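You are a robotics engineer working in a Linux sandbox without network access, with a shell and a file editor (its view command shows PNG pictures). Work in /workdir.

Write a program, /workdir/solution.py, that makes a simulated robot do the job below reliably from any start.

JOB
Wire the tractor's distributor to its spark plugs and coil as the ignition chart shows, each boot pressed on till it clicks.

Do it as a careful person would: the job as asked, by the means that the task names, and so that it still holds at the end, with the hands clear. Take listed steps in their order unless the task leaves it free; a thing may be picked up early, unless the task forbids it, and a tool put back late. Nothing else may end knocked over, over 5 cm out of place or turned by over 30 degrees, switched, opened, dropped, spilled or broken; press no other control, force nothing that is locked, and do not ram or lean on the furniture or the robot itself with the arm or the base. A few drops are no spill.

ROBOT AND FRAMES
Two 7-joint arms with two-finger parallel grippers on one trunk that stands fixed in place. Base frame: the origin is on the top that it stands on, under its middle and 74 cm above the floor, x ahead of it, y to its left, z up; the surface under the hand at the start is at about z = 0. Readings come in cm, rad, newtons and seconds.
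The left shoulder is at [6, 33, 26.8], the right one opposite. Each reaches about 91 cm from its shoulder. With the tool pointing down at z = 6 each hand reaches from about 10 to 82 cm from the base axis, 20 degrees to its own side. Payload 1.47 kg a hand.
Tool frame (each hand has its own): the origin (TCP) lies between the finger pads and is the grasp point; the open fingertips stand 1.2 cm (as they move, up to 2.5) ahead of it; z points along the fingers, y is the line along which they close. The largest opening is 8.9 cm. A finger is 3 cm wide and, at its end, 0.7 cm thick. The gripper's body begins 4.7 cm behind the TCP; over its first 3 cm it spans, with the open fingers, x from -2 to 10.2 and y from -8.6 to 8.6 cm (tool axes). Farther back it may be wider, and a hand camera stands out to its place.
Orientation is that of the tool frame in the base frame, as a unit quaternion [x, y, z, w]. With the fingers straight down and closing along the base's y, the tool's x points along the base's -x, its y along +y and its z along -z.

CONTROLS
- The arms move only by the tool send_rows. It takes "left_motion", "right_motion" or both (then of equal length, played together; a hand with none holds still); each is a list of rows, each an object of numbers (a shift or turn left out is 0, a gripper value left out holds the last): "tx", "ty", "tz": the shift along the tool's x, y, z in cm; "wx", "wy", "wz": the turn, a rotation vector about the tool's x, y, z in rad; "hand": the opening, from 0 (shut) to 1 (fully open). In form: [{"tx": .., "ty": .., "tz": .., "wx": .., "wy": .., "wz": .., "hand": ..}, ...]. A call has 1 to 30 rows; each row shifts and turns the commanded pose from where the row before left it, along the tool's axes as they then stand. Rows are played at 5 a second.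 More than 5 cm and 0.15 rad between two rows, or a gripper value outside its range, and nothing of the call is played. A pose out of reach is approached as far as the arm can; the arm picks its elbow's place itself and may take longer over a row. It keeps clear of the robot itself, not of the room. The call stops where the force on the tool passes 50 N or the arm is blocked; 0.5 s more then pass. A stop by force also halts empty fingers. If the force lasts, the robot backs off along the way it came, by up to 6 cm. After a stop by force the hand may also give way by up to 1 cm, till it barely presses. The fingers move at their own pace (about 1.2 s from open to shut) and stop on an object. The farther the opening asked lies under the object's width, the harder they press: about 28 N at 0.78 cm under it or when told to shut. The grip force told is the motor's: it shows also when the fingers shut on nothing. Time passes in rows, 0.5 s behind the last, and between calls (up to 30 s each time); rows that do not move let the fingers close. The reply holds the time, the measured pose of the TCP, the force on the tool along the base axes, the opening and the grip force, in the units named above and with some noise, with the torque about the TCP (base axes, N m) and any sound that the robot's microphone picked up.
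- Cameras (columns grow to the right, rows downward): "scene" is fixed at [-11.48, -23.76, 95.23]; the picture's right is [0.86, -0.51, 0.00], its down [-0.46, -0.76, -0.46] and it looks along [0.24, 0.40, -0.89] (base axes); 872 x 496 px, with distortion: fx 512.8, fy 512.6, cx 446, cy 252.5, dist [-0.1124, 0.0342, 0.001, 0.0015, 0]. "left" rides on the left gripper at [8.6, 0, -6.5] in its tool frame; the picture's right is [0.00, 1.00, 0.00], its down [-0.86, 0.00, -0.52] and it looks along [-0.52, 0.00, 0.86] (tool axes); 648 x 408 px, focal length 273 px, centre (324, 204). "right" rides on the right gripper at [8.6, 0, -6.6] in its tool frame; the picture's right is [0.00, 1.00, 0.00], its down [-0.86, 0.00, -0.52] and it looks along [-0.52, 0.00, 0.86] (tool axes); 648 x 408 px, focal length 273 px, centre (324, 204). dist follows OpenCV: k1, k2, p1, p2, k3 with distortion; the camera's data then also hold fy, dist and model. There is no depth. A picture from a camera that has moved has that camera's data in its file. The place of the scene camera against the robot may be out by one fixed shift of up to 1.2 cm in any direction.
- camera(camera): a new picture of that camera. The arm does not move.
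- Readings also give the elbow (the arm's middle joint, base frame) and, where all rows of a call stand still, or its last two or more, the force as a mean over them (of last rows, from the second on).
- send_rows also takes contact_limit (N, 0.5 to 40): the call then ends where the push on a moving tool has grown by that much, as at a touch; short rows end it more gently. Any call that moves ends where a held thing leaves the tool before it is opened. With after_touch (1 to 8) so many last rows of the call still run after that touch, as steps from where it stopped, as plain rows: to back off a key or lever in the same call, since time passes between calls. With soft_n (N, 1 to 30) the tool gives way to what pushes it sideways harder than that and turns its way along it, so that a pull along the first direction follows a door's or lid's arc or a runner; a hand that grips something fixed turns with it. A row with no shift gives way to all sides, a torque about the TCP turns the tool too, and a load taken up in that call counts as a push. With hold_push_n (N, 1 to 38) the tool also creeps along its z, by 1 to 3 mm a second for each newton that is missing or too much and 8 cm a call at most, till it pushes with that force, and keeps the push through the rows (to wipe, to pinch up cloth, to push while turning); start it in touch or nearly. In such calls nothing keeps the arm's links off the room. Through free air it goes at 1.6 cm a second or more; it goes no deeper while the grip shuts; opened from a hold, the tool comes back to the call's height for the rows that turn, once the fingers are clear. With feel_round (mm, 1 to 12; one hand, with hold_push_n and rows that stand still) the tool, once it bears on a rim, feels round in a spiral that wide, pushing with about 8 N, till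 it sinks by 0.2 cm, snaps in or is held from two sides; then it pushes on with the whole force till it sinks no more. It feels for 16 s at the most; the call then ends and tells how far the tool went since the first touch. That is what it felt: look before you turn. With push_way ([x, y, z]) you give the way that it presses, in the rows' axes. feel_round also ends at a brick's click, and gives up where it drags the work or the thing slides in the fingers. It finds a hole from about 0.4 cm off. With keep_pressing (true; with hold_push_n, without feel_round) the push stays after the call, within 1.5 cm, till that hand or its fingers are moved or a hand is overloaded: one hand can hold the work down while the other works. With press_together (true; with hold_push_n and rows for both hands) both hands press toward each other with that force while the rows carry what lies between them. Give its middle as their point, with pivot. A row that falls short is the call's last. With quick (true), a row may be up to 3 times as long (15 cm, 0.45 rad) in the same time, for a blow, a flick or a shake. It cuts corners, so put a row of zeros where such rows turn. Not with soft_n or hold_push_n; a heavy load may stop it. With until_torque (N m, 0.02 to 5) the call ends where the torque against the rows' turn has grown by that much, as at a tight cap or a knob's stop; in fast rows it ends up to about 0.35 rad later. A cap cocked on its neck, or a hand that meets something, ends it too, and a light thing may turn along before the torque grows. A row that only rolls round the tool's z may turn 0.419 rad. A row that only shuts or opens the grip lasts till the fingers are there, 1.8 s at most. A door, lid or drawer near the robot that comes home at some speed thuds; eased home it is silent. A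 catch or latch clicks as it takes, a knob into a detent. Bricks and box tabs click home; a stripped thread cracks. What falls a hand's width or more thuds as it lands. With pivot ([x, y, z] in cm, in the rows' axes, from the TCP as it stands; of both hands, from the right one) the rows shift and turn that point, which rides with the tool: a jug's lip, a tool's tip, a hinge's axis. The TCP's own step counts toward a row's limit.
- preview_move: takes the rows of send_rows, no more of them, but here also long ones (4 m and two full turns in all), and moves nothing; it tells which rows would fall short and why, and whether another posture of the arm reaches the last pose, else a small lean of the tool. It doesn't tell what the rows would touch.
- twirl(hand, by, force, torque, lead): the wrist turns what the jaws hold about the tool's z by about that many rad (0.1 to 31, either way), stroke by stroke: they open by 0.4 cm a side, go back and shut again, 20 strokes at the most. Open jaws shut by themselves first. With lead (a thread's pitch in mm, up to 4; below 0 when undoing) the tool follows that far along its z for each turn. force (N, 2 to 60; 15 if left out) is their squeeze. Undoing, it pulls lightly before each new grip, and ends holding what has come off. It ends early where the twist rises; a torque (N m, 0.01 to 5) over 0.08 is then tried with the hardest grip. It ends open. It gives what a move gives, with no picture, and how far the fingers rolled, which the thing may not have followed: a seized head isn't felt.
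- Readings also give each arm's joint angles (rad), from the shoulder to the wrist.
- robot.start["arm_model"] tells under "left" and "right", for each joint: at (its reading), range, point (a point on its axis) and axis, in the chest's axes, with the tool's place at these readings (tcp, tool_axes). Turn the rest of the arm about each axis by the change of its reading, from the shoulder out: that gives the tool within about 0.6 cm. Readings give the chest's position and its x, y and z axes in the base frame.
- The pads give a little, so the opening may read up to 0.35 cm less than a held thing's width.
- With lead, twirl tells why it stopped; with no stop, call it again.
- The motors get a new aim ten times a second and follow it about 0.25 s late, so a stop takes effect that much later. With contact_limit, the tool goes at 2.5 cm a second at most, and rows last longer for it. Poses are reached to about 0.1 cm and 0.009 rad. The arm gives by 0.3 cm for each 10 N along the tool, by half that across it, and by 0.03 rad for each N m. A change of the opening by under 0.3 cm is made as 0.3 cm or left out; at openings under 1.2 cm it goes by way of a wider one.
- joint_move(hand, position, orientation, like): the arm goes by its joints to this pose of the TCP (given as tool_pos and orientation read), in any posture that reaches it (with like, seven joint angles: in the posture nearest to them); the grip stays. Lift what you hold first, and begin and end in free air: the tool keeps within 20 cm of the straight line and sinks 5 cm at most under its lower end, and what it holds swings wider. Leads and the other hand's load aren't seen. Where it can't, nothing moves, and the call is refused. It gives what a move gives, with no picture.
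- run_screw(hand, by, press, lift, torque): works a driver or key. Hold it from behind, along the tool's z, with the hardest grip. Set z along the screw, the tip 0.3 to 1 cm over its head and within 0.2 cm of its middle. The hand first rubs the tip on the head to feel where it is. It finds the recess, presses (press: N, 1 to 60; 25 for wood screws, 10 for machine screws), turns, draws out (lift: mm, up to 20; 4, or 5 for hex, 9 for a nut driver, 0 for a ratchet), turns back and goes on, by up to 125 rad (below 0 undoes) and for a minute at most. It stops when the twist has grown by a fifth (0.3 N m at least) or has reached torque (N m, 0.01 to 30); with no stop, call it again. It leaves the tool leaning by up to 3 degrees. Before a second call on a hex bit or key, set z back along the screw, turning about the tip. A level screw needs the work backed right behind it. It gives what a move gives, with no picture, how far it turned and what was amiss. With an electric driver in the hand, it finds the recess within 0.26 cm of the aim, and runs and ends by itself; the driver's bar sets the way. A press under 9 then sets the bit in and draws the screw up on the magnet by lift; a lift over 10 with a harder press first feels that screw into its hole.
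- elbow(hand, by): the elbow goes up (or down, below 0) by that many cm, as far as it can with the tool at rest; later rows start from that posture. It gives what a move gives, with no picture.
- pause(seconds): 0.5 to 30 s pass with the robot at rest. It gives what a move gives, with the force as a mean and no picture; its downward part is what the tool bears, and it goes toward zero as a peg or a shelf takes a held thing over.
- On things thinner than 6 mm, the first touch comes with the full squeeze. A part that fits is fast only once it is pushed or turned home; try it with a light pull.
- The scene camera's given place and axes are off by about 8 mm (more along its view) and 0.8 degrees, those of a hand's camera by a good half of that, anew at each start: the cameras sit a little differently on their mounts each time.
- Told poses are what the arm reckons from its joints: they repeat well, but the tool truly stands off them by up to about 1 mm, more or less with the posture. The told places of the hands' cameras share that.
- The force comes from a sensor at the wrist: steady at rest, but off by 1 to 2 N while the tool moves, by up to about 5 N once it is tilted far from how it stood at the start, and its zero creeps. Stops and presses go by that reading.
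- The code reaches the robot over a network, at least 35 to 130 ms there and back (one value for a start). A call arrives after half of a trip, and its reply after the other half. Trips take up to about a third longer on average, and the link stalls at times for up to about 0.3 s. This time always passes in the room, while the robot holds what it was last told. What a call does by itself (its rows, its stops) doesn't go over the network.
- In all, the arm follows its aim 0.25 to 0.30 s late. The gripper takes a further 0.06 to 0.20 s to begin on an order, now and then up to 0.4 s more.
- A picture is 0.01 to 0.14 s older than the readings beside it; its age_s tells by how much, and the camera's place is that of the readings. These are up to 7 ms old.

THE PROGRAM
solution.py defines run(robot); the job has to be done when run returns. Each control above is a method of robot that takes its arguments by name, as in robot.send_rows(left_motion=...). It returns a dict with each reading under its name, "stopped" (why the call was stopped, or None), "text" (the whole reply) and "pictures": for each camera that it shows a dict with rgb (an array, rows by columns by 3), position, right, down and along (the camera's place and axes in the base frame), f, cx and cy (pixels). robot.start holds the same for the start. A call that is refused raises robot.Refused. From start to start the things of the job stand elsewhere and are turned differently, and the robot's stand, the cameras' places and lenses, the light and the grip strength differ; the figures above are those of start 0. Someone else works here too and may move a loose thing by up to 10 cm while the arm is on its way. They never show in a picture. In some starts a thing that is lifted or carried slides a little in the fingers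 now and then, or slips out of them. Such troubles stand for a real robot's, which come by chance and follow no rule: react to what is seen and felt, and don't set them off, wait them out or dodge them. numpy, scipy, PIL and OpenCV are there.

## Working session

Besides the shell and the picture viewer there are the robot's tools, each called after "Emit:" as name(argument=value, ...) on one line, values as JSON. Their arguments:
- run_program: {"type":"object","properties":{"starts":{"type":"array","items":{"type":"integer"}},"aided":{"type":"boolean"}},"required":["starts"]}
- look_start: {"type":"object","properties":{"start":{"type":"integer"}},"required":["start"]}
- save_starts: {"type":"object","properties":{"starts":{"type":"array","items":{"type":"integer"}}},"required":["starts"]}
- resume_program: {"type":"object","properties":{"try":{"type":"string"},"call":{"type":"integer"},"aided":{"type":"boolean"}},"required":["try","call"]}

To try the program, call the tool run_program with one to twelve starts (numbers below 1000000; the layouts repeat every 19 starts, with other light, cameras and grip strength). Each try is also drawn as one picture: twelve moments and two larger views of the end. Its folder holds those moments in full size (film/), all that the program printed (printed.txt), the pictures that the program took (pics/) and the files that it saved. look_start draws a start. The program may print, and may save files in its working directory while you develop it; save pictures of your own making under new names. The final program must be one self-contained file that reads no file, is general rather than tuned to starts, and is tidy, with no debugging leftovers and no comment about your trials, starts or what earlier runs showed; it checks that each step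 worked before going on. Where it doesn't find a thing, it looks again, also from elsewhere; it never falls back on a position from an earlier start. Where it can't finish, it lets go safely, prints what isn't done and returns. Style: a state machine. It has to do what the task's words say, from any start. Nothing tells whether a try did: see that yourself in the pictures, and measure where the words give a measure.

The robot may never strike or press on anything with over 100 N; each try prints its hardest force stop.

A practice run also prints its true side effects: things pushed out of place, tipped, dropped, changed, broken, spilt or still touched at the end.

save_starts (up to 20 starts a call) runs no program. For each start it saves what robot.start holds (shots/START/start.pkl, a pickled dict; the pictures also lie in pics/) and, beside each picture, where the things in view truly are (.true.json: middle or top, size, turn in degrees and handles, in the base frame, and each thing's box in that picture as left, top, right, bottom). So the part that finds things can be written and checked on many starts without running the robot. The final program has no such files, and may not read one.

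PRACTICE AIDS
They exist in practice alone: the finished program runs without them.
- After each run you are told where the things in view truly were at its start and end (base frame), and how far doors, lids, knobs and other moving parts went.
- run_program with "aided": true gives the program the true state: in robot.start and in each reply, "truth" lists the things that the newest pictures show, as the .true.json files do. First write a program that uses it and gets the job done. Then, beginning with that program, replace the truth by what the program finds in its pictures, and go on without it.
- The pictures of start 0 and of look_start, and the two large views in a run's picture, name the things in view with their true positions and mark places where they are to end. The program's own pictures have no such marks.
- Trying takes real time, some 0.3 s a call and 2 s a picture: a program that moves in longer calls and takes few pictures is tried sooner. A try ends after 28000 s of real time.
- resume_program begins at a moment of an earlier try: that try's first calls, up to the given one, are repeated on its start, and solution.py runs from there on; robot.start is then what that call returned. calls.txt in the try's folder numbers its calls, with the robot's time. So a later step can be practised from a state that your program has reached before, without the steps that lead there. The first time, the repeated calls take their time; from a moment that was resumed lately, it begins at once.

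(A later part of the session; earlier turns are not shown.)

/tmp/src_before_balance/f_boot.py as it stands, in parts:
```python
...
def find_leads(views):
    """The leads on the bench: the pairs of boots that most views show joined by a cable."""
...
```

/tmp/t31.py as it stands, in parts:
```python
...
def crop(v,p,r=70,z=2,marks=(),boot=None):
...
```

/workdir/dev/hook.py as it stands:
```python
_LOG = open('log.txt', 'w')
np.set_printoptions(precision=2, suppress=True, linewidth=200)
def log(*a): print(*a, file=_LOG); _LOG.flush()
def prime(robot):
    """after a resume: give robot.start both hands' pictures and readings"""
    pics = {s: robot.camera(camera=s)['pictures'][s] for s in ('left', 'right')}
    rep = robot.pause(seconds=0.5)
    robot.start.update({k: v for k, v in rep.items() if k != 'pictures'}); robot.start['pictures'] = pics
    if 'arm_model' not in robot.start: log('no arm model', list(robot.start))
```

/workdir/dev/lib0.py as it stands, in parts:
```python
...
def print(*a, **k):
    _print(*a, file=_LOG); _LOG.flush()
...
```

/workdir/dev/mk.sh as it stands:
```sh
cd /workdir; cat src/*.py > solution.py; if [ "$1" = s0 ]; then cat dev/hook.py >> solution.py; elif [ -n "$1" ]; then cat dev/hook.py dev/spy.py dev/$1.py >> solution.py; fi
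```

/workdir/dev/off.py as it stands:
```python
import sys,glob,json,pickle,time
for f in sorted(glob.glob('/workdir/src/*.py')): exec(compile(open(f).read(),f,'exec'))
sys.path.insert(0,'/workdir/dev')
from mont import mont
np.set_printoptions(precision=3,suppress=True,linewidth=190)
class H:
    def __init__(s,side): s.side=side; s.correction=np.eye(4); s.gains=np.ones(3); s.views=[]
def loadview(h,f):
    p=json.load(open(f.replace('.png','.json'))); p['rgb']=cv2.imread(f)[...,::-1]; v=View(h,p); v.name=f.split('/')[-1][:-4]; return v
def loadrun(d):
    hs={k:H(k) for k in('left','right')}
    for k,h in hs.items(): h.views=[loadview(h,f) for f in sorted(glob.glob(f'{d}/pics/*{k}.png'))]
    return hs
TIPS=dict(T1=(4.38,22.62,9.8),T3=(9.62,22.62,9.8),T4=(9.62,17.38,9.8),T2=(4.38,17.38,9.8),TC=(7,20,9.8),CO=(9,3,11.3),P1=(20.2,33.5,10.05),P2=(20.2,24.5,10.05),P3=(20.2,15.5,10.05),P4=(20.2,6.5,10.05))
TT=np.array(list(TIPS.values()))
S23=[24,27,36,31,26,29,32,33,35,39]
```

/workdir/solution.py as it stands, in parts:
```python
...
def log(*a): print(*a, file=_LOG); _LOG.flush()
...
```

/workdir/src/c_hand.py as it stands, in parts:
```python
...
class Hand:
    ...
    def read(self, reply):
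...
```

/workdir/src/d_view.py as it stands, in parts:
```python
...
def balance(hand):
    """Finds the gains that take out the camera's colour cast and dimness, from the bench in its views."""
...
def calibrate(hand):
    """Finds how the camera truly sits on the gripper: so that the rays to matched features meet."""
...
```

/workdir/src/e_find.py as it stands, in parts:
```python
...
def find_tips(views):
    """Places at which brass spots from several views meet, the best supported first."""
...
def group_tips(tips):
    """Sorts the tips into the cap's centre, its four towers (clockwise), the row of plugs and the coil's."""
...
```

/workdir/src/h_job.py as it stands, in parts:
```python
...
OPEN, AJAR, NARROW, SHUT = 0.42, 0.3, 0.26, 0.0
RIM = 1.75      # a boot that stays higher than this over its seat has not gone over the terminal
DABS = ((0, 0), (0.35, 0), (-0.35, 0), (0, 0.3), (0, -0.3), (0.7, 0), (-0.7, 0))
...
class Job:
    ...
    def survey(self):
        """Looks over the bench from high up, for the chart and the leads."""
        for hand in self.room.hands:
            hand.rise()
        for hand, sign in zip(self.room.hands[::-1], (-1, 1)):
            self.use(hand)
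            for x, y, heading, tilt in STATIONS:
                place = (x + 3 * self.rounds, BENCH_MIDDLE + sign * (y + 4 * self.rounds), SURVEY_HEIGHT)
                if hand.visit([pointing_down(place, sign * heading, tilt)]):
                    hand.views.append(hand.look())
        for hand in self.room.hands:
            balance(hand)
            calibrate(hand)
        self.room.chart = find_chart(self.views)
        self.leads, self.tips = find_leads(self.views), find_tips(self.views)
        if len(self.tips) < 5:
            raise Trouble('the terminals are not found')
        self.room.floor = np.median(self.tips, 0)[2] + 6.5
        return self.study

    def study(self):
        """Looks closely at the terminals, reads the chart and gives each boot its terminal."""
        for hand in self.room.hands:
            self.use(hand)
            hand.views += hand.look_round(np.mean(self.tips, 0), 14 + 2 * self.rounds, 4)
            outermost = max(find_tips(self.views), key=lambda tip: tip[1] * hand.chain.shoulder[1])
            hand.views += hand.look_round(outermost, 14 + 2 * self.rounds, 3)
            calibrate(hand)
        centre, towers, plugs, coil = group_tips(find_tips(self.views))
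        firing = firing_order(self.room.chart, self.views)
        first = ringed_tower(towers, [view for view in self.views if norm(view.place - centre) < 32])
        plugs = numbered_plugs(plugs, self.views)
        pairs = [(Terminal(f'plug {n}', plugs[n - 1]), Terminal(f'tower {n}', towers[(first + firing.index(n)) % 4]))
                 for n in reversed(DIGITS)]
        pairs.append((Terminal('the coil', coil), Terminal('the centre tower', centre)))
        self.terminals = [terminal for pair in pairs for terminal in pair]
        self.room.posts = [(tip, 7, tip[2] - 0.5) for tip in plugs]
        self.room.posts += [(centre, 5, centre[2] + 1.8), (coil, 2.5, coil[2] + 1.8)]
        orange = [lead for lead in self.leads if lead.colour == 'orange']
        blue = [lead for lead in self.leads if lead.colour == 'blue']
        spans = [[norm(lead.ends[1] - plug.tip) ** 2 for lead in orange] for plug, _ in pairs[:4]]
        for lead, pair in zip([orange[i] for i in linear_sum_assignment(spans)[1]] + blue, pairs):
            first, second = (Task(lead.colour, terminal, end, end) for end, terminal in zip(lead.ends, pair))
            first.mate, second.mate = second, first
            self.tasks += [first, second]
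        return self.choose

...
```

```bash
cd /workdir && python3 - <<'EOF'
def rep(p,a,b):
    s=open(p).read(); assert s.count(a)==1,(p,a,s.count(a)); open(p,'w').write(s.replace(a,b))
p='src/h_job.py'
rep(p,"        if len(self.tips) < 5:\n","        if len(self.tips) < 5 - self.rounds:\n")
rep(p,"        self.room.floor = np.median(self.tips, 0)[2] + 6.5\n","        self.room.floor = np.median(self.tips, 0)[2] + HEADROOM\n")
rep(p,"""        centre, towers, plugs, coil = group_tips(find_tips(self.views))
""","""        self.tips = find_tips(self.views)
        centre, towers, plugs, coil = group_tips(self.tips)
""")
rep(p,"""        self.room.posts = [(tip, 7, tip[2] - 0.5) for tip in plugs]
""","""        self.tips, self.room.floor = [terminal.tip for terminal in self.terminals], centre[2] + HEADROOM
        self.room.posts = [(tip, 7, tip[2] - 0.5) for tip in plugs]
""")
rep(p,"RIM = 1.75      # a boot","HEADROOM = 6.6  # how far above the terminals the grippers pass in transit\nRIM = 1.75      # a boot")
EOF
sed -n 1,95p src/h_job.py | grep -n "tips\|HEADROOM"; python3 - <<'EOF'
from PIL import Image
W=Image.new('RGB',(400*4,400))
for i,(d,n) in enumerate((('200','138'),('200','147'),('209','137'),('209','146'))):
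    W.paste(Image.open(f'/workdir/runs/048_start{d}/pics/{n}_right.png').crop((244,170,404,330)).resize((400,400),Image.LANCZOS),(400*i,0))
W.save('/tmp/m3.png')
EOF
cat > /tmp/t57.py <<'EOF'
exec(open('/workdir/dev/off.py').read())
hs=loadrun('/workdir/runs/049_start211')
for h in hs.values(): h.all=[v for v in h.views if not v.name.startswith('000')]
for n in (36,72,110,150):
    for h in hs.values(): h.views=[v for v in h.all if int(v.name[:3])<n]; balance(h); calibrate(h)
    views=[v for h in hs.values() for v in h.views]; t=find_tips(views)
    print(n,len(views),'tips',len(t),np.mean(t,0),np.median(t,0)[2],'leads',len(find_leads(views)))
EOF
python3 /tmp/t57.py
```

```text
8:HEADROOM = 6.6  # how far above the terminals the grippers pass in transit
20:        self.leads, self.tips, self.terminals, self.tasks = [], [], [], []
57:        self.leads, self.tips = find_leads(self.views), find_tips(self.views)
58:        if len(self.tips) < 5 - self.rounds:
60:        self.room.floor = np.median(self.tips, 0)[2] + HEADROOM
67:            hand.views += hand.look_round(np.mean(self.tips, 0), 14 + 2 * self.rounds, 4)
68:            outermost = max(find_tips(self.views), key=lambda tip: tip[1] * hand.chain.shoulder[1])
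71:        self.tips = find_tips(self.views)
72:        centre, towers, plugs, coil = group_tips(self.tips)
80:        self.tips, self.room.floor = [terminal.tip for terminal in self.terminals], centre[2] + HEADROOM
36 12 tips 5 [13.569 13.024 10.571] 10.321240462749207 leads 5
72 25 tips 11 [12.422 15.157 10.186] 10.05673820554949 leads 5
110 38 tips 12 [11.727 15.774 10.209] 10.066217246169241 leads 5
150 51 tips 12 [11.721 15.782 10.145] 10.094885440743248 leads 5
```

View /tmp/m3.png

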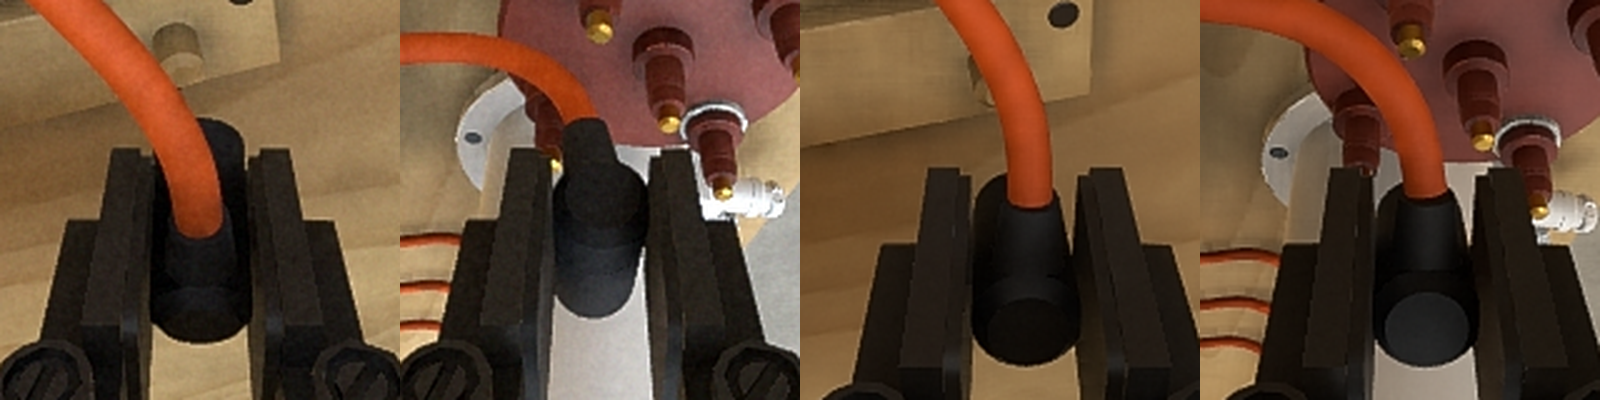

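```bash
cd /workdir && sh dev/mk.sh && awk 'length>120{print FNR": "length}' solution.py; grep -c "log(\|truth\|pickle" solution.py; python3 -c "import runpy; print(runpy.run_path('/workdir/solution.py')['run'])" && md5sum solution.py && cp solution.py dev/final_candidate.py && diff -r /tmp/src_before_balance src | grep -c '^[<>]'
```

```text
0
<function run at 0x7f6fd64399e0>
df72a2d611c699197c7d675e9c16d3c9  solution.py
56
```

Emit:
run_program(starts=[212,213,214,215,216,217,218,219,220,221,222,223], aided=false)

```text
start 212: the program ran to its end; ended at 584 s after 452 calls; force stops 0; side effects: none; picture: runs/050_start212/film.png
truly, at the start (base frame, cm): orange ignition lead middle [17.5, 59.0, 1.5]; orange lead boot middle [2.0, 59.0, 2.7], turned 0.0 degrees; orange lead boot middle [33.0, 59.0, 2.7], turned 180.0 degrees; orange ignition lead middle [17.5, 53.0, 1.5]; orange lead boot middle [2.0, 53.0, 2.7], turned 0.0 degrees; orange lead boot middle [33.0, 53.0, 2.7], turned 180.0 degrees; orange ignition lead middle [17.5, 47.0, 1.5]; orange lead boot middle [2.0, 47.0, 2.7], turned 0.0 degrees; orange lead boot middle [33.0, 47.0, 2.7], turned 180.0 degrees; orange ignition lead middle [17.5, -10.0, 1.5]; orange lead boot middle [2.0, -10.0, 2.7], turned 0.0 degrees; orange lead boot middle [33.0, -10.0, 2.7], turned -180.0 degrees; blue ignition lead middle [17.5, -16.0, 1.5]; blue lead boot middle [2.0, -16.0, 2.7], turned 0.0 degrees; blue lead boot middle [33.0, -16.0, 2.7], turned -180.0 degrees; ignition chart middle [49.4, 19.2, 13.3], turned -81.0 degrees
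truly, at the end (base frame, cm): orange ignition lead middle [18.9, 28.3, 11.6]; orange lead boot middle [20.4, 33.9, 9.9], turned 62.0 degrees; orange lead boot middle [4.8, 22.9, 9.7], turned 30.0 degrees; orange ignition lead middle [16.3, 23.2, 10.1]; orange lead boot middle [20.4, 24.9, 9.9], turned 66.0 degrees; orange lead boot middle [4.8, 17.2, 9.7], turned -26.0 degrees; orange ignition lead middle [21.3, 25.0, 9.2]; orange lead boot middle [20.4, 16.0, 9.9], turned 67.0 degrees; orange lead boot middle [9.9, 23.0, 9.7], turned 60.0 degrees; orange ignition lead middle [21.7, 8.8, 10.7]; orange lead boot middle [20.5, 6.1, 9.9], turned -52.0 degrees; orange lead boot middle [9.7, 16.9, 9.7], turned -76.0 degrees; blue ignition lead middle [15.0, 8.5, 11.8]; blue lead boot middle [9.4, 2.7, 11.1], turned -37.0 degrees; blue lead boot middle [7.0, 19.5, 9.7], turned -88.0 degrees
All ten boots have clicked home.

start 213: the program ran to its end; ended at 569 s after 450 calls; force stops 0; side effects: none; picture: runs/050_start213/film.png
truly, at the start (base frame, cm): orange ignition lead middle [17.5, 59.0, 1.5]; orange lead boot middle [2.0, 59.0, 2.7], turned 0.0 degrees; orange lead boot middle [33.0, 59.0, 2.7], turned 180.0 degrees; orange ignition lead middle [17.5, 53.0, 1.5]; orange lead boot middle [2.0, 53.0, 2.7], turned 0.0 degrees; orange lead boot middle [33.0, 53.0, 2.7], turned 180.0 degrees; orange ignition lead middle [17.5, 47.0, 1.5]; orange lead boot middle [2.0, 47.0, 2.7], turned 0.0 degrees; orange lead boot middle [33.0, 47.0, 2.7], turned 180.0 degrees; orange ignition lead middle [17.5, -10.0, 1.5]; orange lead boot middle [2.0, -10.0, 2.7], turned 0.0 degrees; orange lead boot middle [33.0, -10.0, 2.7], turned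 -180.0 degrees; blue ignition lead middle [17.5, -16.0, 1.5]; blue lead boot middle [2.0, -16.0, 2.7], turned 0.0 degrees; blue lead boot middle [33.0, -16.0, 2.7], turned -180.0 degrees; ignition chart middle [53.7, 10.2, 13.3], turned -103.0 degrees
truly, at the end (base frame, cm): orange ignition lead middle [18.9, 28.2, 11.6]; orange lead boot middle [20.4, 33.9, 9.9], turned 62.0 degrees; orange lead boot middle [4.8, 22.9, 9.7], turned 30.0 degrees; orange ignition lead middle [16.3, 23.5, 10.7]; orange lead boot middle [20.4, 24.9, 9.9], turned 65.0 degrees; orange lead boot middle [4.8, 17.2, 9.7], turned -24.0 degrees; orange ignition lead middle [19.0, 26.0, 9.5]; orange lead boot middle [20.4, 16.0, 9.9], turned 67.0 degrees; orange lead boot middle [9.8, 23.1, 9.7], turned 61.0 degrees; orange ignition lead middle [21.7, 8.9, 10.7]; orange lead boot middle [20.5, 6.1, 9.9], turned -51.0 degrees; orange lead boot middle [9.7, 16.9, 9.7], turned -74.0 degrees; blue ignition lead middle [15.1, 8.7, 11.9]; blue lead boot middle [9.4, 2.7, 11.1], turned -38.0 degrees; blue lead boot middle [7.0, 19.5, 9.7], turned -87.0 degrees
All ten boots have clicked home.

start 214: the program ran to its end; ended at 570 s after 449 calls; force stops 0; side effects: none; picture: runs/050_start214/film.png
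truly, at the start (base frame, cm): orange ignition lead middle [17.5, 59.0, 1.5]; orange lead boot middle [2.0, 59.0, 2.7], turned 0.0 degrees; orange lead boot middle [33.0, 59.0, 2.7], turned 180.0 degrees; orange ignition lead middle [17.5, 53.0, 1.5]; orange lead boot middle [2.0, 53.0, 2.7], turned 0.0 degrees; orange lead boot middle [33.0, 53.0, 2.7], turned 180.0 degrees; orange ignition lead middle [17.5, 47.0, 1.5]; orange lead boot middle [2.0, 47.0, 2.7], turned 0.0 degrees; orange lead boot middle [33.0, 47.0, 2.7], turned 180.0 degrees; orange ignition lead middle [17.5, -10.0, 1.5]; orange lead boot middle [2.0, -10.0, 2.7], turned 0.0 degrees; orange lead boot middle [33.0, -10.0, 2.7], turned -180.0 degrees; blue ignition lead middle [17.5, -16.0, 1.5]; blue lead boot middle [2.0, -16.0, 2.7], turned 0.0 degrees; blue lead boot middle [33.0, -16.0, 2.7], turned -180.0 degrees; ignition chart middle [39.9, 16.2, 13.3], turned -93.0 degrees
truly, at the end (base frame, cm): orange ignition lead middle [18.9, 28.3, 11.7]; orange lead boot middle [20.4, 33.9, 9.9], turned 62.0 degrees; orange lead boot middle [4.8, 22.9, 9.7], turned 31.0 degrees; orange ignition lead middle [16.2, 23.3, 9.8]; orange lead boot middle [20.4, 24.9, 9.9], turned 66.0 degrees; orange lead boot middle [4.8, 17.2, 9.7], turned -25.0 degrees; orange ignition lead middle [21.2, 24.8, 9.1]; orange lead boot middle [20.4, 16.0, 9.9], turned 67.0 degrees; orange lead boot middle [9.9, 23.0, 9.7], turned 59.0 degrees; orange ignition lead middle [21.7, 8.8, 10.8]; orange lead boot middle [20.5, 6.1, 9.9], turned -51.0 degrees; orange lead boot middle [9.8, 16.9, 9.7], turned -73.0 degrees; blue ignition lead middle [15.1, 8.7, 11.9]; blue lead boot middle [9.4, 2.7, 11.1], turned -36.0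 degrees; blue lead boot middle [7.0, 19.6, 9.7], turned -87.0 degrees
All ten boots have clicked home.

start 215: the program ran to its end; ended at 575 s after 448 calls; force stops 0; side effects: none; picture: runs/050_start215/film.png
truly, at the start (base frame, cm): orange ignition lead middle [17.5, 59.0, 1.5]; orange lead boot middle [2.0, 59.0, 2.7], turned 0.0 degrees; orange lead boot middle [33.0, 59.0, 2.7], turned 180.0 degrees; orange ignition lead middle [17.5, 53.0, 1.5]; orange lead boot middle [2.0, 53.0, 2.7], turned 0.0 degrees; orange lead boot middle [33.0, 53.0, 2.7], turned 180.0 degrees; orange ignition lead middle [17.5, 47.0, 1.5]; orange lead boot middle [2.0, 47.0, 2.7], turned 0.0 degrees; orange lead boot middle [33.0, 47.0, 2.7], turned 180.0 degrees; orange ignition lead middle [17.5, -10.0, 1.5]; orange lead boot middle [2.0, -10.0, 2.7], turned 0.0 degrees; orange lead boot middle [33.0, -10.0, 2.7], turned -180.0 degrees; blue ignition lead middle [17.5, -16.0, 1.5]; blue lead boot middle [2.0, -16.0, 2.7], turned 0.0 degrees; blue lead boot middle [33.0, -16.0, 2.7], turned -180.0 degrees; ignition chart middle [49.8, 20.4, 13.3], turned -97.0 degrees
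truly, at the end (base frame, cm): orange ignition lead middle [18.9, 28.1, 11.5]; orange lead boot middle [20.4, 33.9, 9.9], turned 62.0 degrees; orange lead boot middle [4.8, 22.9, 9.7], turned 30.0 degrees; orange ignition lead middle [16.3, 23.5, 10.6]; orange lead boot middle [20.4, 24.9, 9.9], turned 66.0 degrees; orange lead boot middle [4.8, 17.2, 9.7], turned -24.0 degrees; orange ignition lead middle [18.8, 26.0, 9.5]; orange lead boot middle [20.4, 16.0, 9.9], turned 67.0 degrees; orange lead boot middle [9.8, 23.0, 9.7], turned 61.0 degrees; orange ignition lead middle [21.7, 8.8, 10.8]; orange lead boot middle [20.5, 6.1, 9.9], turned -51.0 degrees; orange lead boot middle [9.7, 16.9, 9.7], turned -76.0 degrees; blue ignition lead middle [15.1, 8.7, 11.9]; blue lead boot middle [9.4, 2.7, 11.1], turned -37.0 degrees; blue lead boot middle [7.0, 19.6, 9.7], turned -85.0 degrees
All ten boots have clicked home.

start 216: the program ran to its end; ended at 573 s after 452 calls; force stops 0; side effects: none; picture: runs/050_start216/film.png
truly, at the start (base frame, cm): orange ignition lead middle [17.5, 59.0, 1.5]; orange lead boot middle [2.0, 59.0, 2.7], turned 0.0 degrees; orange lead boot middle [33.0, 59.0, 2.7], turned 180.0 degrees; orange ignition lead middle [17.5, 53.0, 1.5]; orange lead boot middle [2.0, 53.0, 2.7], turned 0.0 degrees; orange lead boot middle [33.0, 53.0, 2.7], turned 180.0 degrees; orange ignition lead middle [17.5, 47.0, 1.5]; orange lead boot middle [2.0, 47.0, 2.7], turned 0.0 degrees; orange lead boot middle [33.0, 47.0, 2.7], turned 180.0 degrees; orange ignition lead middle [17.5, -10.0, 1.5]; orange lead boot middle [33.0, -10.0, 2.7], turned -180.0 degrees; blue ignition lead middle [17.5, -16.0, 1.5];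 blue lead boot middle [33.0, -16.0, 2.7], turned -180.0 degrees; ignition chart middle [50.9, 32.2, 13.3], turned -88.0 degrees
truly, at the end (base frame, cm): orange ignition lead middle [18.9, 28.3, 11.7]; orange lead boot middle [20.4, 33.9, 9.9], turned 62.0 degrees; orange lead boot middle [4.8, 22.9, 9.7], turned 32.0 degrees; orange ignition lead middle [16.3, 23.4, 10.6]; orange lead boot middle [20.4, 24.9, 9.9], turned 65.0 degrees; orange lead boot middle [4.8, 17.2, 9.7], turned -23.0 degrees; orange ignition lead middle [19.1, 26.1, 9.8]; orange lead boot middle [20.4, 16.0, 9.9], turned 67.0 degrees; orange lead boot middle [9.8, 23.0, 9.7], turned 61.0 degrees; orange ignition lead middle [21.4, 8.2, 10.9]; orange lead boot middle [20.5, 6.1, 10.0], turned -57.0 degrees; orange lead boot middle [9.7, 16.8, 9.7], turned -77.0 degrees; blue ignition lead middle [15.0, 8.4, 11.7]; blue lead boot middle [9.4, 2.6, 11.1], turned -42.0 degrees; blue lead boot middle [7.0, 19.6, 9.8], turned -89.0 degrees
All ten boots have clicked home.

start 217: the program ran to its end; ended at 595 s after 454 calls; force stops 0; side effects: none; picture: runs/050_start217/film.png
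truly, at the start (base frame, cm): orange ignition lead middle [17.5, 59.0, 1.5]; orange lead boot middle [2.0, 59.0, 2.7], turned 0.0 degrees; orange lead boot middle [33.0, 59.0, 2.7], turned 180.0 degrees; orange ignition lead middle [17.5, 53.0, 1.5]; orange lead boot middle [2.0, 53.0, 2.7], turned 0.0 degrees; orange lead boot middle [33.0, 53.0, 2.7], turned 180.0 degrees; orange ignition lead middle [17.5, 47.0, 1.5]; orange lead boot middle [2.0, 47.0, 2.7], turned 0.0 degrees; orange lead boot middle [33.0, 47.0, 2.7], turned 180.0 degrees; orange ignition lead middle [17.5, -10.0, 1.5]; orange lead boot middle [2.0, -10.0, 2.7], turned 0.0 degrees; orange lead boot middle [33.0, -10.0, 2.7], turned -180.0 degrees; blue ignition lead middle [17.5, -16.0, 1.5]; blue lead boot middle [2.0, -16.0, 2.7], turned 0.0 degrees; blue lead boot middle [33.0, -16.0, 2.7], turned -180.0 degrees; ignition chart middle [49.2, 10.0, 13.3], turned -97.0 degrees
truly, at the end (base frame, cm): orange ignition lead middle [18.9, 28.2, 11.5]; orange lead boot middle [20.4, 33.9, 9.9], turned 62.0 degrees; orange lead boot middle [4.8, 22.9, 9.7], turned 31.0 degrees; orange ignition lead middle [16.2, 23.4, 10.6]; orange lead boot middle [20.4, 25.0, 9.9], turned 66.0 degrees; orange lead boot middle [4.8, 17.2, 9.7], turned -25.0 degrees; orange ignition lead middle [19.2, 26.1, 9.8]; orange lead boot middle [20.4, 16.0, 9.9], turned 67.0 degrees; orange lead boot middle [9.8, 23.0, 9.7], turned 60.0 degrees; orange ignition lead middle [21.5, 8.4, 10.9]; orange lead boot middle [20.5, 6.1, 9.9], turned -55.0 degrees; orange lead boot middle [9.7, 16.9, 9.7], turned -77.0 degrees; blue ignition lead middle [15.0, 8.4, 11.7]; blue lead boot middle [9.4, 2.7, 11.1], turned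 -38.0 degrees; blue lead boot middle [7.0, 19.6, 9.7], turned -87.0 degrees
All ten boots have clicked home.

start 218: the program ran to its end; ended at 591 s after 443 calls; force stops 0; side effects: none; picture: runs/050_start218/film.png
truly, at the start (base frame, cm): orange ignition lead middle [17.5, 59.0, 1.5]; orange lead boot middle [2.0, 59.0, 2.7], turned 0.0 degrees; orange lead boot middle [33.0, 59.0, 2.7], turned 180.0 degrees; orange ignition lead middle [17.5, 53.0, 1.5]; orange lead boot middle [2.0, 53.0, 2.7], turned 0.0 degrees; orange lead boot middle [33.0, 53.0, 2.7], turned 180.0 degrees; orange ignition lead middle [17.5, 47.0, 1.5]; orange lead boot middle [2.0, 47.0, 2.7], turned 0.0 degrees; orange lead boot middle [33.0, 47.0, 2.7], turned 180.0 degrees; orange ignition lead middle [17.5, -10.0, 1.5]; orange lead boot middle [2.0, -10.0, 2.7], turned 0.0 degrees; orange lead boot middle [33.0, -10.0, 2.7], turned -180.0 degrees; blue ignition lead middle [17.5, -16.0, 1.5]; blue lead boot middle [2.0, -16.0, 2.7], turned 0.0 degrees; blue lead boot middle [33.0, -16.0, 2.7], turned -180.0 degrees; ignition chart middle [52.2, 21.7, 13.3], turned -106.0 degrees
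truly, at the end (base frame, cm): orange ignition lead middle [19.0, 28.2, 11.5]; orange lead boot middle [20.4, 33.9, 9.9], turned 62.0 degrees; orange lead boot middle [4.8, 22.9, 9.7], turned 29.0 degrees; orange ignition lead middle [16.3, 23.4, 10.7]; orange lead boot middle [20.4, 24.9, 9.9], turned 65.0 degrees; orange lead boot middle [4.8, 17.2, 9.7], turned -25.0 degrees; orange ignition lead middle [19.2, 26.1, 9.8]; orange lead boot middle [20.4, 16.0, 10.0], turned 67.0 degrees; orange lead boot middle [9.8, 23.1, 9.7], turned 61.0 degrees; orange ignition lead middle [21.8, 9.0, 10.7]; orange lead boot middle [20.5, 6.1, 9.9], turned -51.0 degrees; orange lead boot middle [9.8, 16.9, 9.7], turned -73.0 degrees; blue ignition lead middle [15.1, 8.7, 11.9]; blue lead boot middle [9.4, 2.7, 11.1], turned -38.0 degrees; blue lead boot middle [7.0, 19.5, 9.7], turned -86.0 degrees
All ten boots have clicked home.

start 219: the program ran to its end; ended at 600 s after 450 calls; force stops 0; side effects: none; picture: runs/050_start219/film.png
truly, at the start (base frame, cm): orange ignition lead middle [17.5, 59.0, 1.5]; orange lead boot middle [2.0, 59.0, 2.7], turned 0.0 degrees; orange lead boot middle [33.0, 59.0, 2.7], turned 180.0 degrees; orange ignition lead middle [17.5, 53.0, 1.5]; orange lead boot middle [2.0, 53.0, 2.7], turned 0.0 degrees; orange lead boot middle [33.0, 53.0, 2.7], turned 180.0 degrees; orange ignition lead middle [17.5, 47.0, 1.5]; orange lead boot middle [2.0, 47.0, 2.7], turned 0.0 degrees; orange lead boot middle [33.0, 47.0, 2.7], turned 180.0 degrees; orange ignition lead middle [17.5, -10.0, 1.5]; orange lead boot middle [33.0, -10.0, 2.7], turned -180.0 degrees; blue ignition lead middle [17.5, -16.0, 1.5];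 blue lead boot middle [33.0, -16.0, 2.7], turned -180.0 degrees; ignition chart middle [48.6, 27.1, 13.3], turned -85.0 degrees
truly, at the end (base frame, cm): orange ignition lead middle [18.9, 28.3, 11.6]; orange lead boot middle [20.4, 33.9, 9.9], turned 62.0 degrees; orange lead boot middle [4.8, 22.9, 9.7], turned 32.0 degrees; orange ignition lead middle [16.3, 23.5, 10.5]; orange lead boot middle [20.4, 25.0, 9.9], turned 66.0 degrees; orange lead boot middle [4.8, 17.2, 9.7], turned -25.0 degrees; orange ignition lead middle [21.3, 25.0, 9.1]; orange lead boot middle [20.4, 16.0, 9.9], turned 66.0 degrees; orange lead boot middle [9.9, 23.0, 9.7], turned 59.0 degrees; orange ignition lead middle [21.7, 8.9, 10.7]; orange lead boot middle [20.5, 6.1, 9.9], turned -51.0 degrees; orange lead boot middle [9.7, 16.9, 9.7], turned -75.0 degrees; blue ignition lead middle [15.1, 8.6, 11.8]; blue lead boot middle [9.4, 2.7, 11.1], turned -37.0 degrees; blue lead boot middle [7.0, 19.6, 9.7], turned -89.0 degrees
All ten boots have clicked home.

start 220: the program ran to its end; ended at 593 s after 457 calls; force stops 0; side effects: none; picture: runs/050_start220/film.png
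truly, at the start (base frame, cm): orange ignition lead middle [17.5, 59.0, 1.5]; orange lead boot middle [2.0, 59.0, 2.7], turned 0.0 degrees; orange lead boot middle [33.0, 59.0, 2.7], turned 180.0 degrees; orange ignition lead middle [17.5, 53.0, 1.5]; orange lead boot middle [2.0, 53.0, 2.7], turned 0.0 degrees; orange lead boot middle [33.0, 53.0, 2.7], turned 180.0 degrees; orange ignition lead middle [17.5, 47.0, 1.5]; orange lead boot middle [2.0, 47.0, 2.7], turned 0.0 degrees; orange lead boot middle [33.0, 47.0, 2.7], turned 180.0 degrees; orange ignition lead middle [17.5, -10.0, 1.5]; orange lead boot middle [2.0, -10.0, 2.7], turned 0.0 degrees; orange lead boot middle [33.0, -10.0, 2.7], turned -180.0 degrees; blue ignition lead middle [17.5, -16.0, 1.5]; blue lead boot middle [2.0, -16.0, 2.7], turned 0.0 degrees; blue lead boot middle [33.0, -16.0, 2.7], turned -180.0 degrees; ignition chart middle [52.0, 21.7, 13.3], turned -81.0 degrees
truly, at the end (base frame, cm): orange ignition lead middle [18.9, 28.3, 11.7]; orange lead boot middle [20.4, 33.9, 9.9], turned 62.0 degrees; orange lead boot middle [4.8, 22.9, 9.7], turned 31.0 degrees; orange ignition lead middle [16.3, 23.5, 10.5]; orange lead boot middle [20.4, 25.0, 9.9], turned 66.0 degrees; orange lead boot middle [4.8, 17.2, 9.7], turned -25.0 degrees; orange ignition lead middle [21.3, 25.1, 9.1]; orange lead boot middle [20.4, 16.0, 9.9], turned 67.0 degrees; orange lead boot middle [9.9, 23.0, 9.7], turned 59.0 degrees; orange ignition lead middle [21.7, 8.9, 10.7]; orange lead boot middle [20.5, 6.1, 9.9], turned -49.0 degrees; orange lead boot middle [9.7, 16.9, 9.7], turned -76.0 degrees; blue ignition lead middle [15.1, 8.6, 11.9]; blue lead boot middle [9.4, 2.7, 11.1], turned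 -36.0 degrees; blue lead boot middle [7.0, 19.5, 9.7], turned -88.0 degrees
All ten boots have clicked home.

start 221: the program ran to its end; ended at 593 s after 461 calls; force stops 0; side effects: none; picture: runs/050_start221/film.png
truly, at the start (base frame, cm): orange ignition lead middle [17.5, 59.0, 1.5]; orange lead boot middle [2.0, 59.0, 2.7], turned 0.0 degrees; orange lead boot middle [33.0, 59.0, 2.7], turned 180.0 degrees; orange ignition lead middle [17.5, 53.0, 1.5]; orange lead boot middle [2.0, 53.0, 2.7], turned 0.0 degrees; orange lead boot middle [33.0, 53.0, 2.7], turned 180.0 degrees; orange ignition lead middle [17.5, 47.0, 1.5]; orange lead boot middle [2.0, 47.0, 2.7], turned 0.0 degrees; orange lead boot middle [33.0, 47.0, 2.7], turned 180.0 degrees; orange ignition lead middle [17.5, -10.0, 1.5]; orange lead boot middle [2.0, -10.0, 2.7], turned 0.0 degrees; orange lead boot middle [33.0, -10.0, 2.7], turned -180.0 degrees; blue ignition lead middle [17.5, -16.0, 1.5]; blue lead boot middle [2.0, -16.0, 2.7], turned 0.0 degrees; blue lead boot middle [33.0, -16.0, 2.7], turned -180.0 degrees; ignition chart middle [42.3, 20.2, 13.3], turned -93.0 degrees
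truly, at the end (base frame, cm): orange ignition lead middle [18.9, 28.4, 11.7]; orange lead boot middle [20.4, 33.9, 10.0], turned 62.0 degrees; orange lead boot middle [4.8, 22.9, 9.7], turned 31.0 degrees; orange ignition lead middle [16.3, 23.3, 10.1]; orange lead boot middle [20.4, 24.9, 10.0], turned 66.0 degrees; orange lead boot middle [4.8, 17.2, 9.7], turned -25.0 degrees; orange ignition lead middle [21.3, 25.1, 9.2]; orange lead boot middle [20.4, 16.0, 9.9], turned 67.0 degrees; orange lead boot middle [9.9, 23.0, 9.7], turned 59.0 degrees; orange ignition lead middle [21.7, 8.8, 10.7]; orange lead boot middle [20.5, 6.1, 9.9], turned -52.0 degrees; orange lead boot middle [9.7, 16.9, 9.7], turned -75.0 degrees; blue ignition lead middle [15.1, 8.6, 11.9]; blue lead boot middle [9.4, 2.7, 11.1], turned -36.0 degrees; blue lead boot middle [7.0, 19.5, 9.7], turned -88.0 degrees
All ten boots have clicked home.

start 222: the program ran to its end; ended at 590 s after 452 calls; force stops 0; side effects: none; picture: runs/050_start222/film.png
truly, at the start (base frame, cm): orange ignition lead middle [17.5, 59.0, 1.5]; orange lead boot middle [2.0, 59.0, 2.7], turned 0.0 degrees; orange lead boot middle [33.0, 59.0, 2.7], turned 180.0 degrees; orange ignition lead middle [17.5, 53.0, 1.5]; orange lead boot middle [2.0, 53.0, 2.7], turned 0.0 degrees; orange lead boot middle [33.0, 53.0, 2.7], turned 180.0 degrees; orange ignition lead middle [17.5, 47.0, 1.5]; orange lead boot middle [2.0, 47.0, 2.7], turned 0.0 degrees; orange lead boot middle [33.0, 47.0, 2.7], turned 180.0 degrees; orange ignition lead middle [17.5, -10.0, 1.5]; orange lead boot middle [2.0, -10.0, 2.7], turned 0.0 degrees; orange lead boot middle [33.0, -10.0, 2.7], turned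 -180.0 degrees; blue ignition lead middle [17.5, -16.0, 1.5]; blue lead boot middle [2.0, -16.0, 2.7], turned 0.0 degrees; blue lead boot middle [33.0, -16.0, 2.7], turned -180.0 degrees; ignition chart middle [47.5, 19.7, 13.3], turned -89.0 degrees
truly, at the end (base frame, cm): orange ignition lead middle [18.9, 28.4, 11.7]; orange lead boot middle [20.4, 33.9, 9.9], turned 61.0 degrees; orange lead boot middle [4.8, 22.9, 9.7], turned 31.0 degrees; orange ignition lead middle [16.4, 23.5, 10.7]; orange lead boot middle [20.4, 24.9, 9.9], turned 64.0 degrees; orange lead boot middle [4.8, 17.2, 9.7], turned -24.0 degrees; orange ignition lead middle [18.9, 26.1, 9.6]; orange lead boot middle [20.4, 16.0, 9.9], turned 68.0 degrees; orange lead boot middle [9.8, 23.1, 9.7], turned 60.0 degrees; orange ignition lead middle [21.8, 8.9, 10.7]; orange lead boot middle [20.5, 6.1, 9.9], turned -51.0 degrees; orange lead boot middle [9.7, 16.9, 9.7], turned -75.0 degrees; blue ignition lead middle [15.1, 8.7, 12.0]; blue lead boot middle [9.4, 2.7, 11.1], turned -38.0 degrees; blue lead boot middle [7.0, 19.6, 9.7], turned -87.0 degrees
All ten boots have clicked home.

start 223: the program ran to its end; ended at 561 s after 454 calls; force stops 0; side effects: none; picture: runs/050_start223/film.png
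truly, at the start (base frame, cm): orange ignition lead middle [17.5, 59.0, 1.5]; orange lead boot middle [2.0, 59.0, 2.7], turned 0.0 degrees; orange lead boot middle [33.0, 59.0, 2.7], turned 180.0 degrees; orange ignition lead middle [17.5, 53.0, 1.5]; orange lead boot middle [2.0, 53.0, 2.7], turned 0.0 degrees; orange lead boot middle [33.0, 53.0, 2.7], turned 180.0 degrees; orange ignition lead middle [17.5, 47.0, 1.5]; orange lead boot middle [2.0, 47.0, 2.7], turned 0.0 degrees; orange lead boot middle [33.0, 47.0, 2.7], turned 180.0 degrees; orange ignition lead middle [17.5, -10.0, 1.5]; blue ignition lead middle [17.5, -16.0, 1.5]; blue lead boot middle [33.0, -16.0, 2.7], turned -180.0 degrees; ignition chart middle [52.9, 27.6, 13.3], turned -80.0 degrees
truly, at the end (base frame, cm): orange ignition lead middle [18.9, 28.3, 11.6]; orange lead boot middle [20.4, 33.9, 9.9], turned 62.0 degrees; orange lead boot middle [4.8, 22.9, 9.7], turned 30.0 degrees; orange ignition lead middle [16.3, 23.5, 10.8]; orange lead boot middle [20.4, 24.9, 9.9], turned 65.0 degrees; orange lead boot middle [4.8, 17.2, 9.7], turned -25.0 degrees; orange ignition lead middle [19.0, 26.2, 9.7]; orange lead boot middle [20.4, 16.0, 9.9], turned 68.0 degrees; orange lead boot middle [9.8, 23.1, 9.7], turned 63.0 degrees; orange ignition lead middle [21.7, 8.7, 10.8]; orange lead boot middle [20.5, 6.1, 9.9], turned -50.0 degrees; orange lead boot middle [9.7, 16.9, 9.7], turned -74.0 degrees; blue ignition lead middle [15.0, 8.5, 11.8]; blue lead boot middle [9.4, 2.7, 11.1], turned -39.0 degrees; blue lead boot middle [7.0, 19.6, 9.7], turned -89.0 degrees
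All ten boots have clicked home.
```

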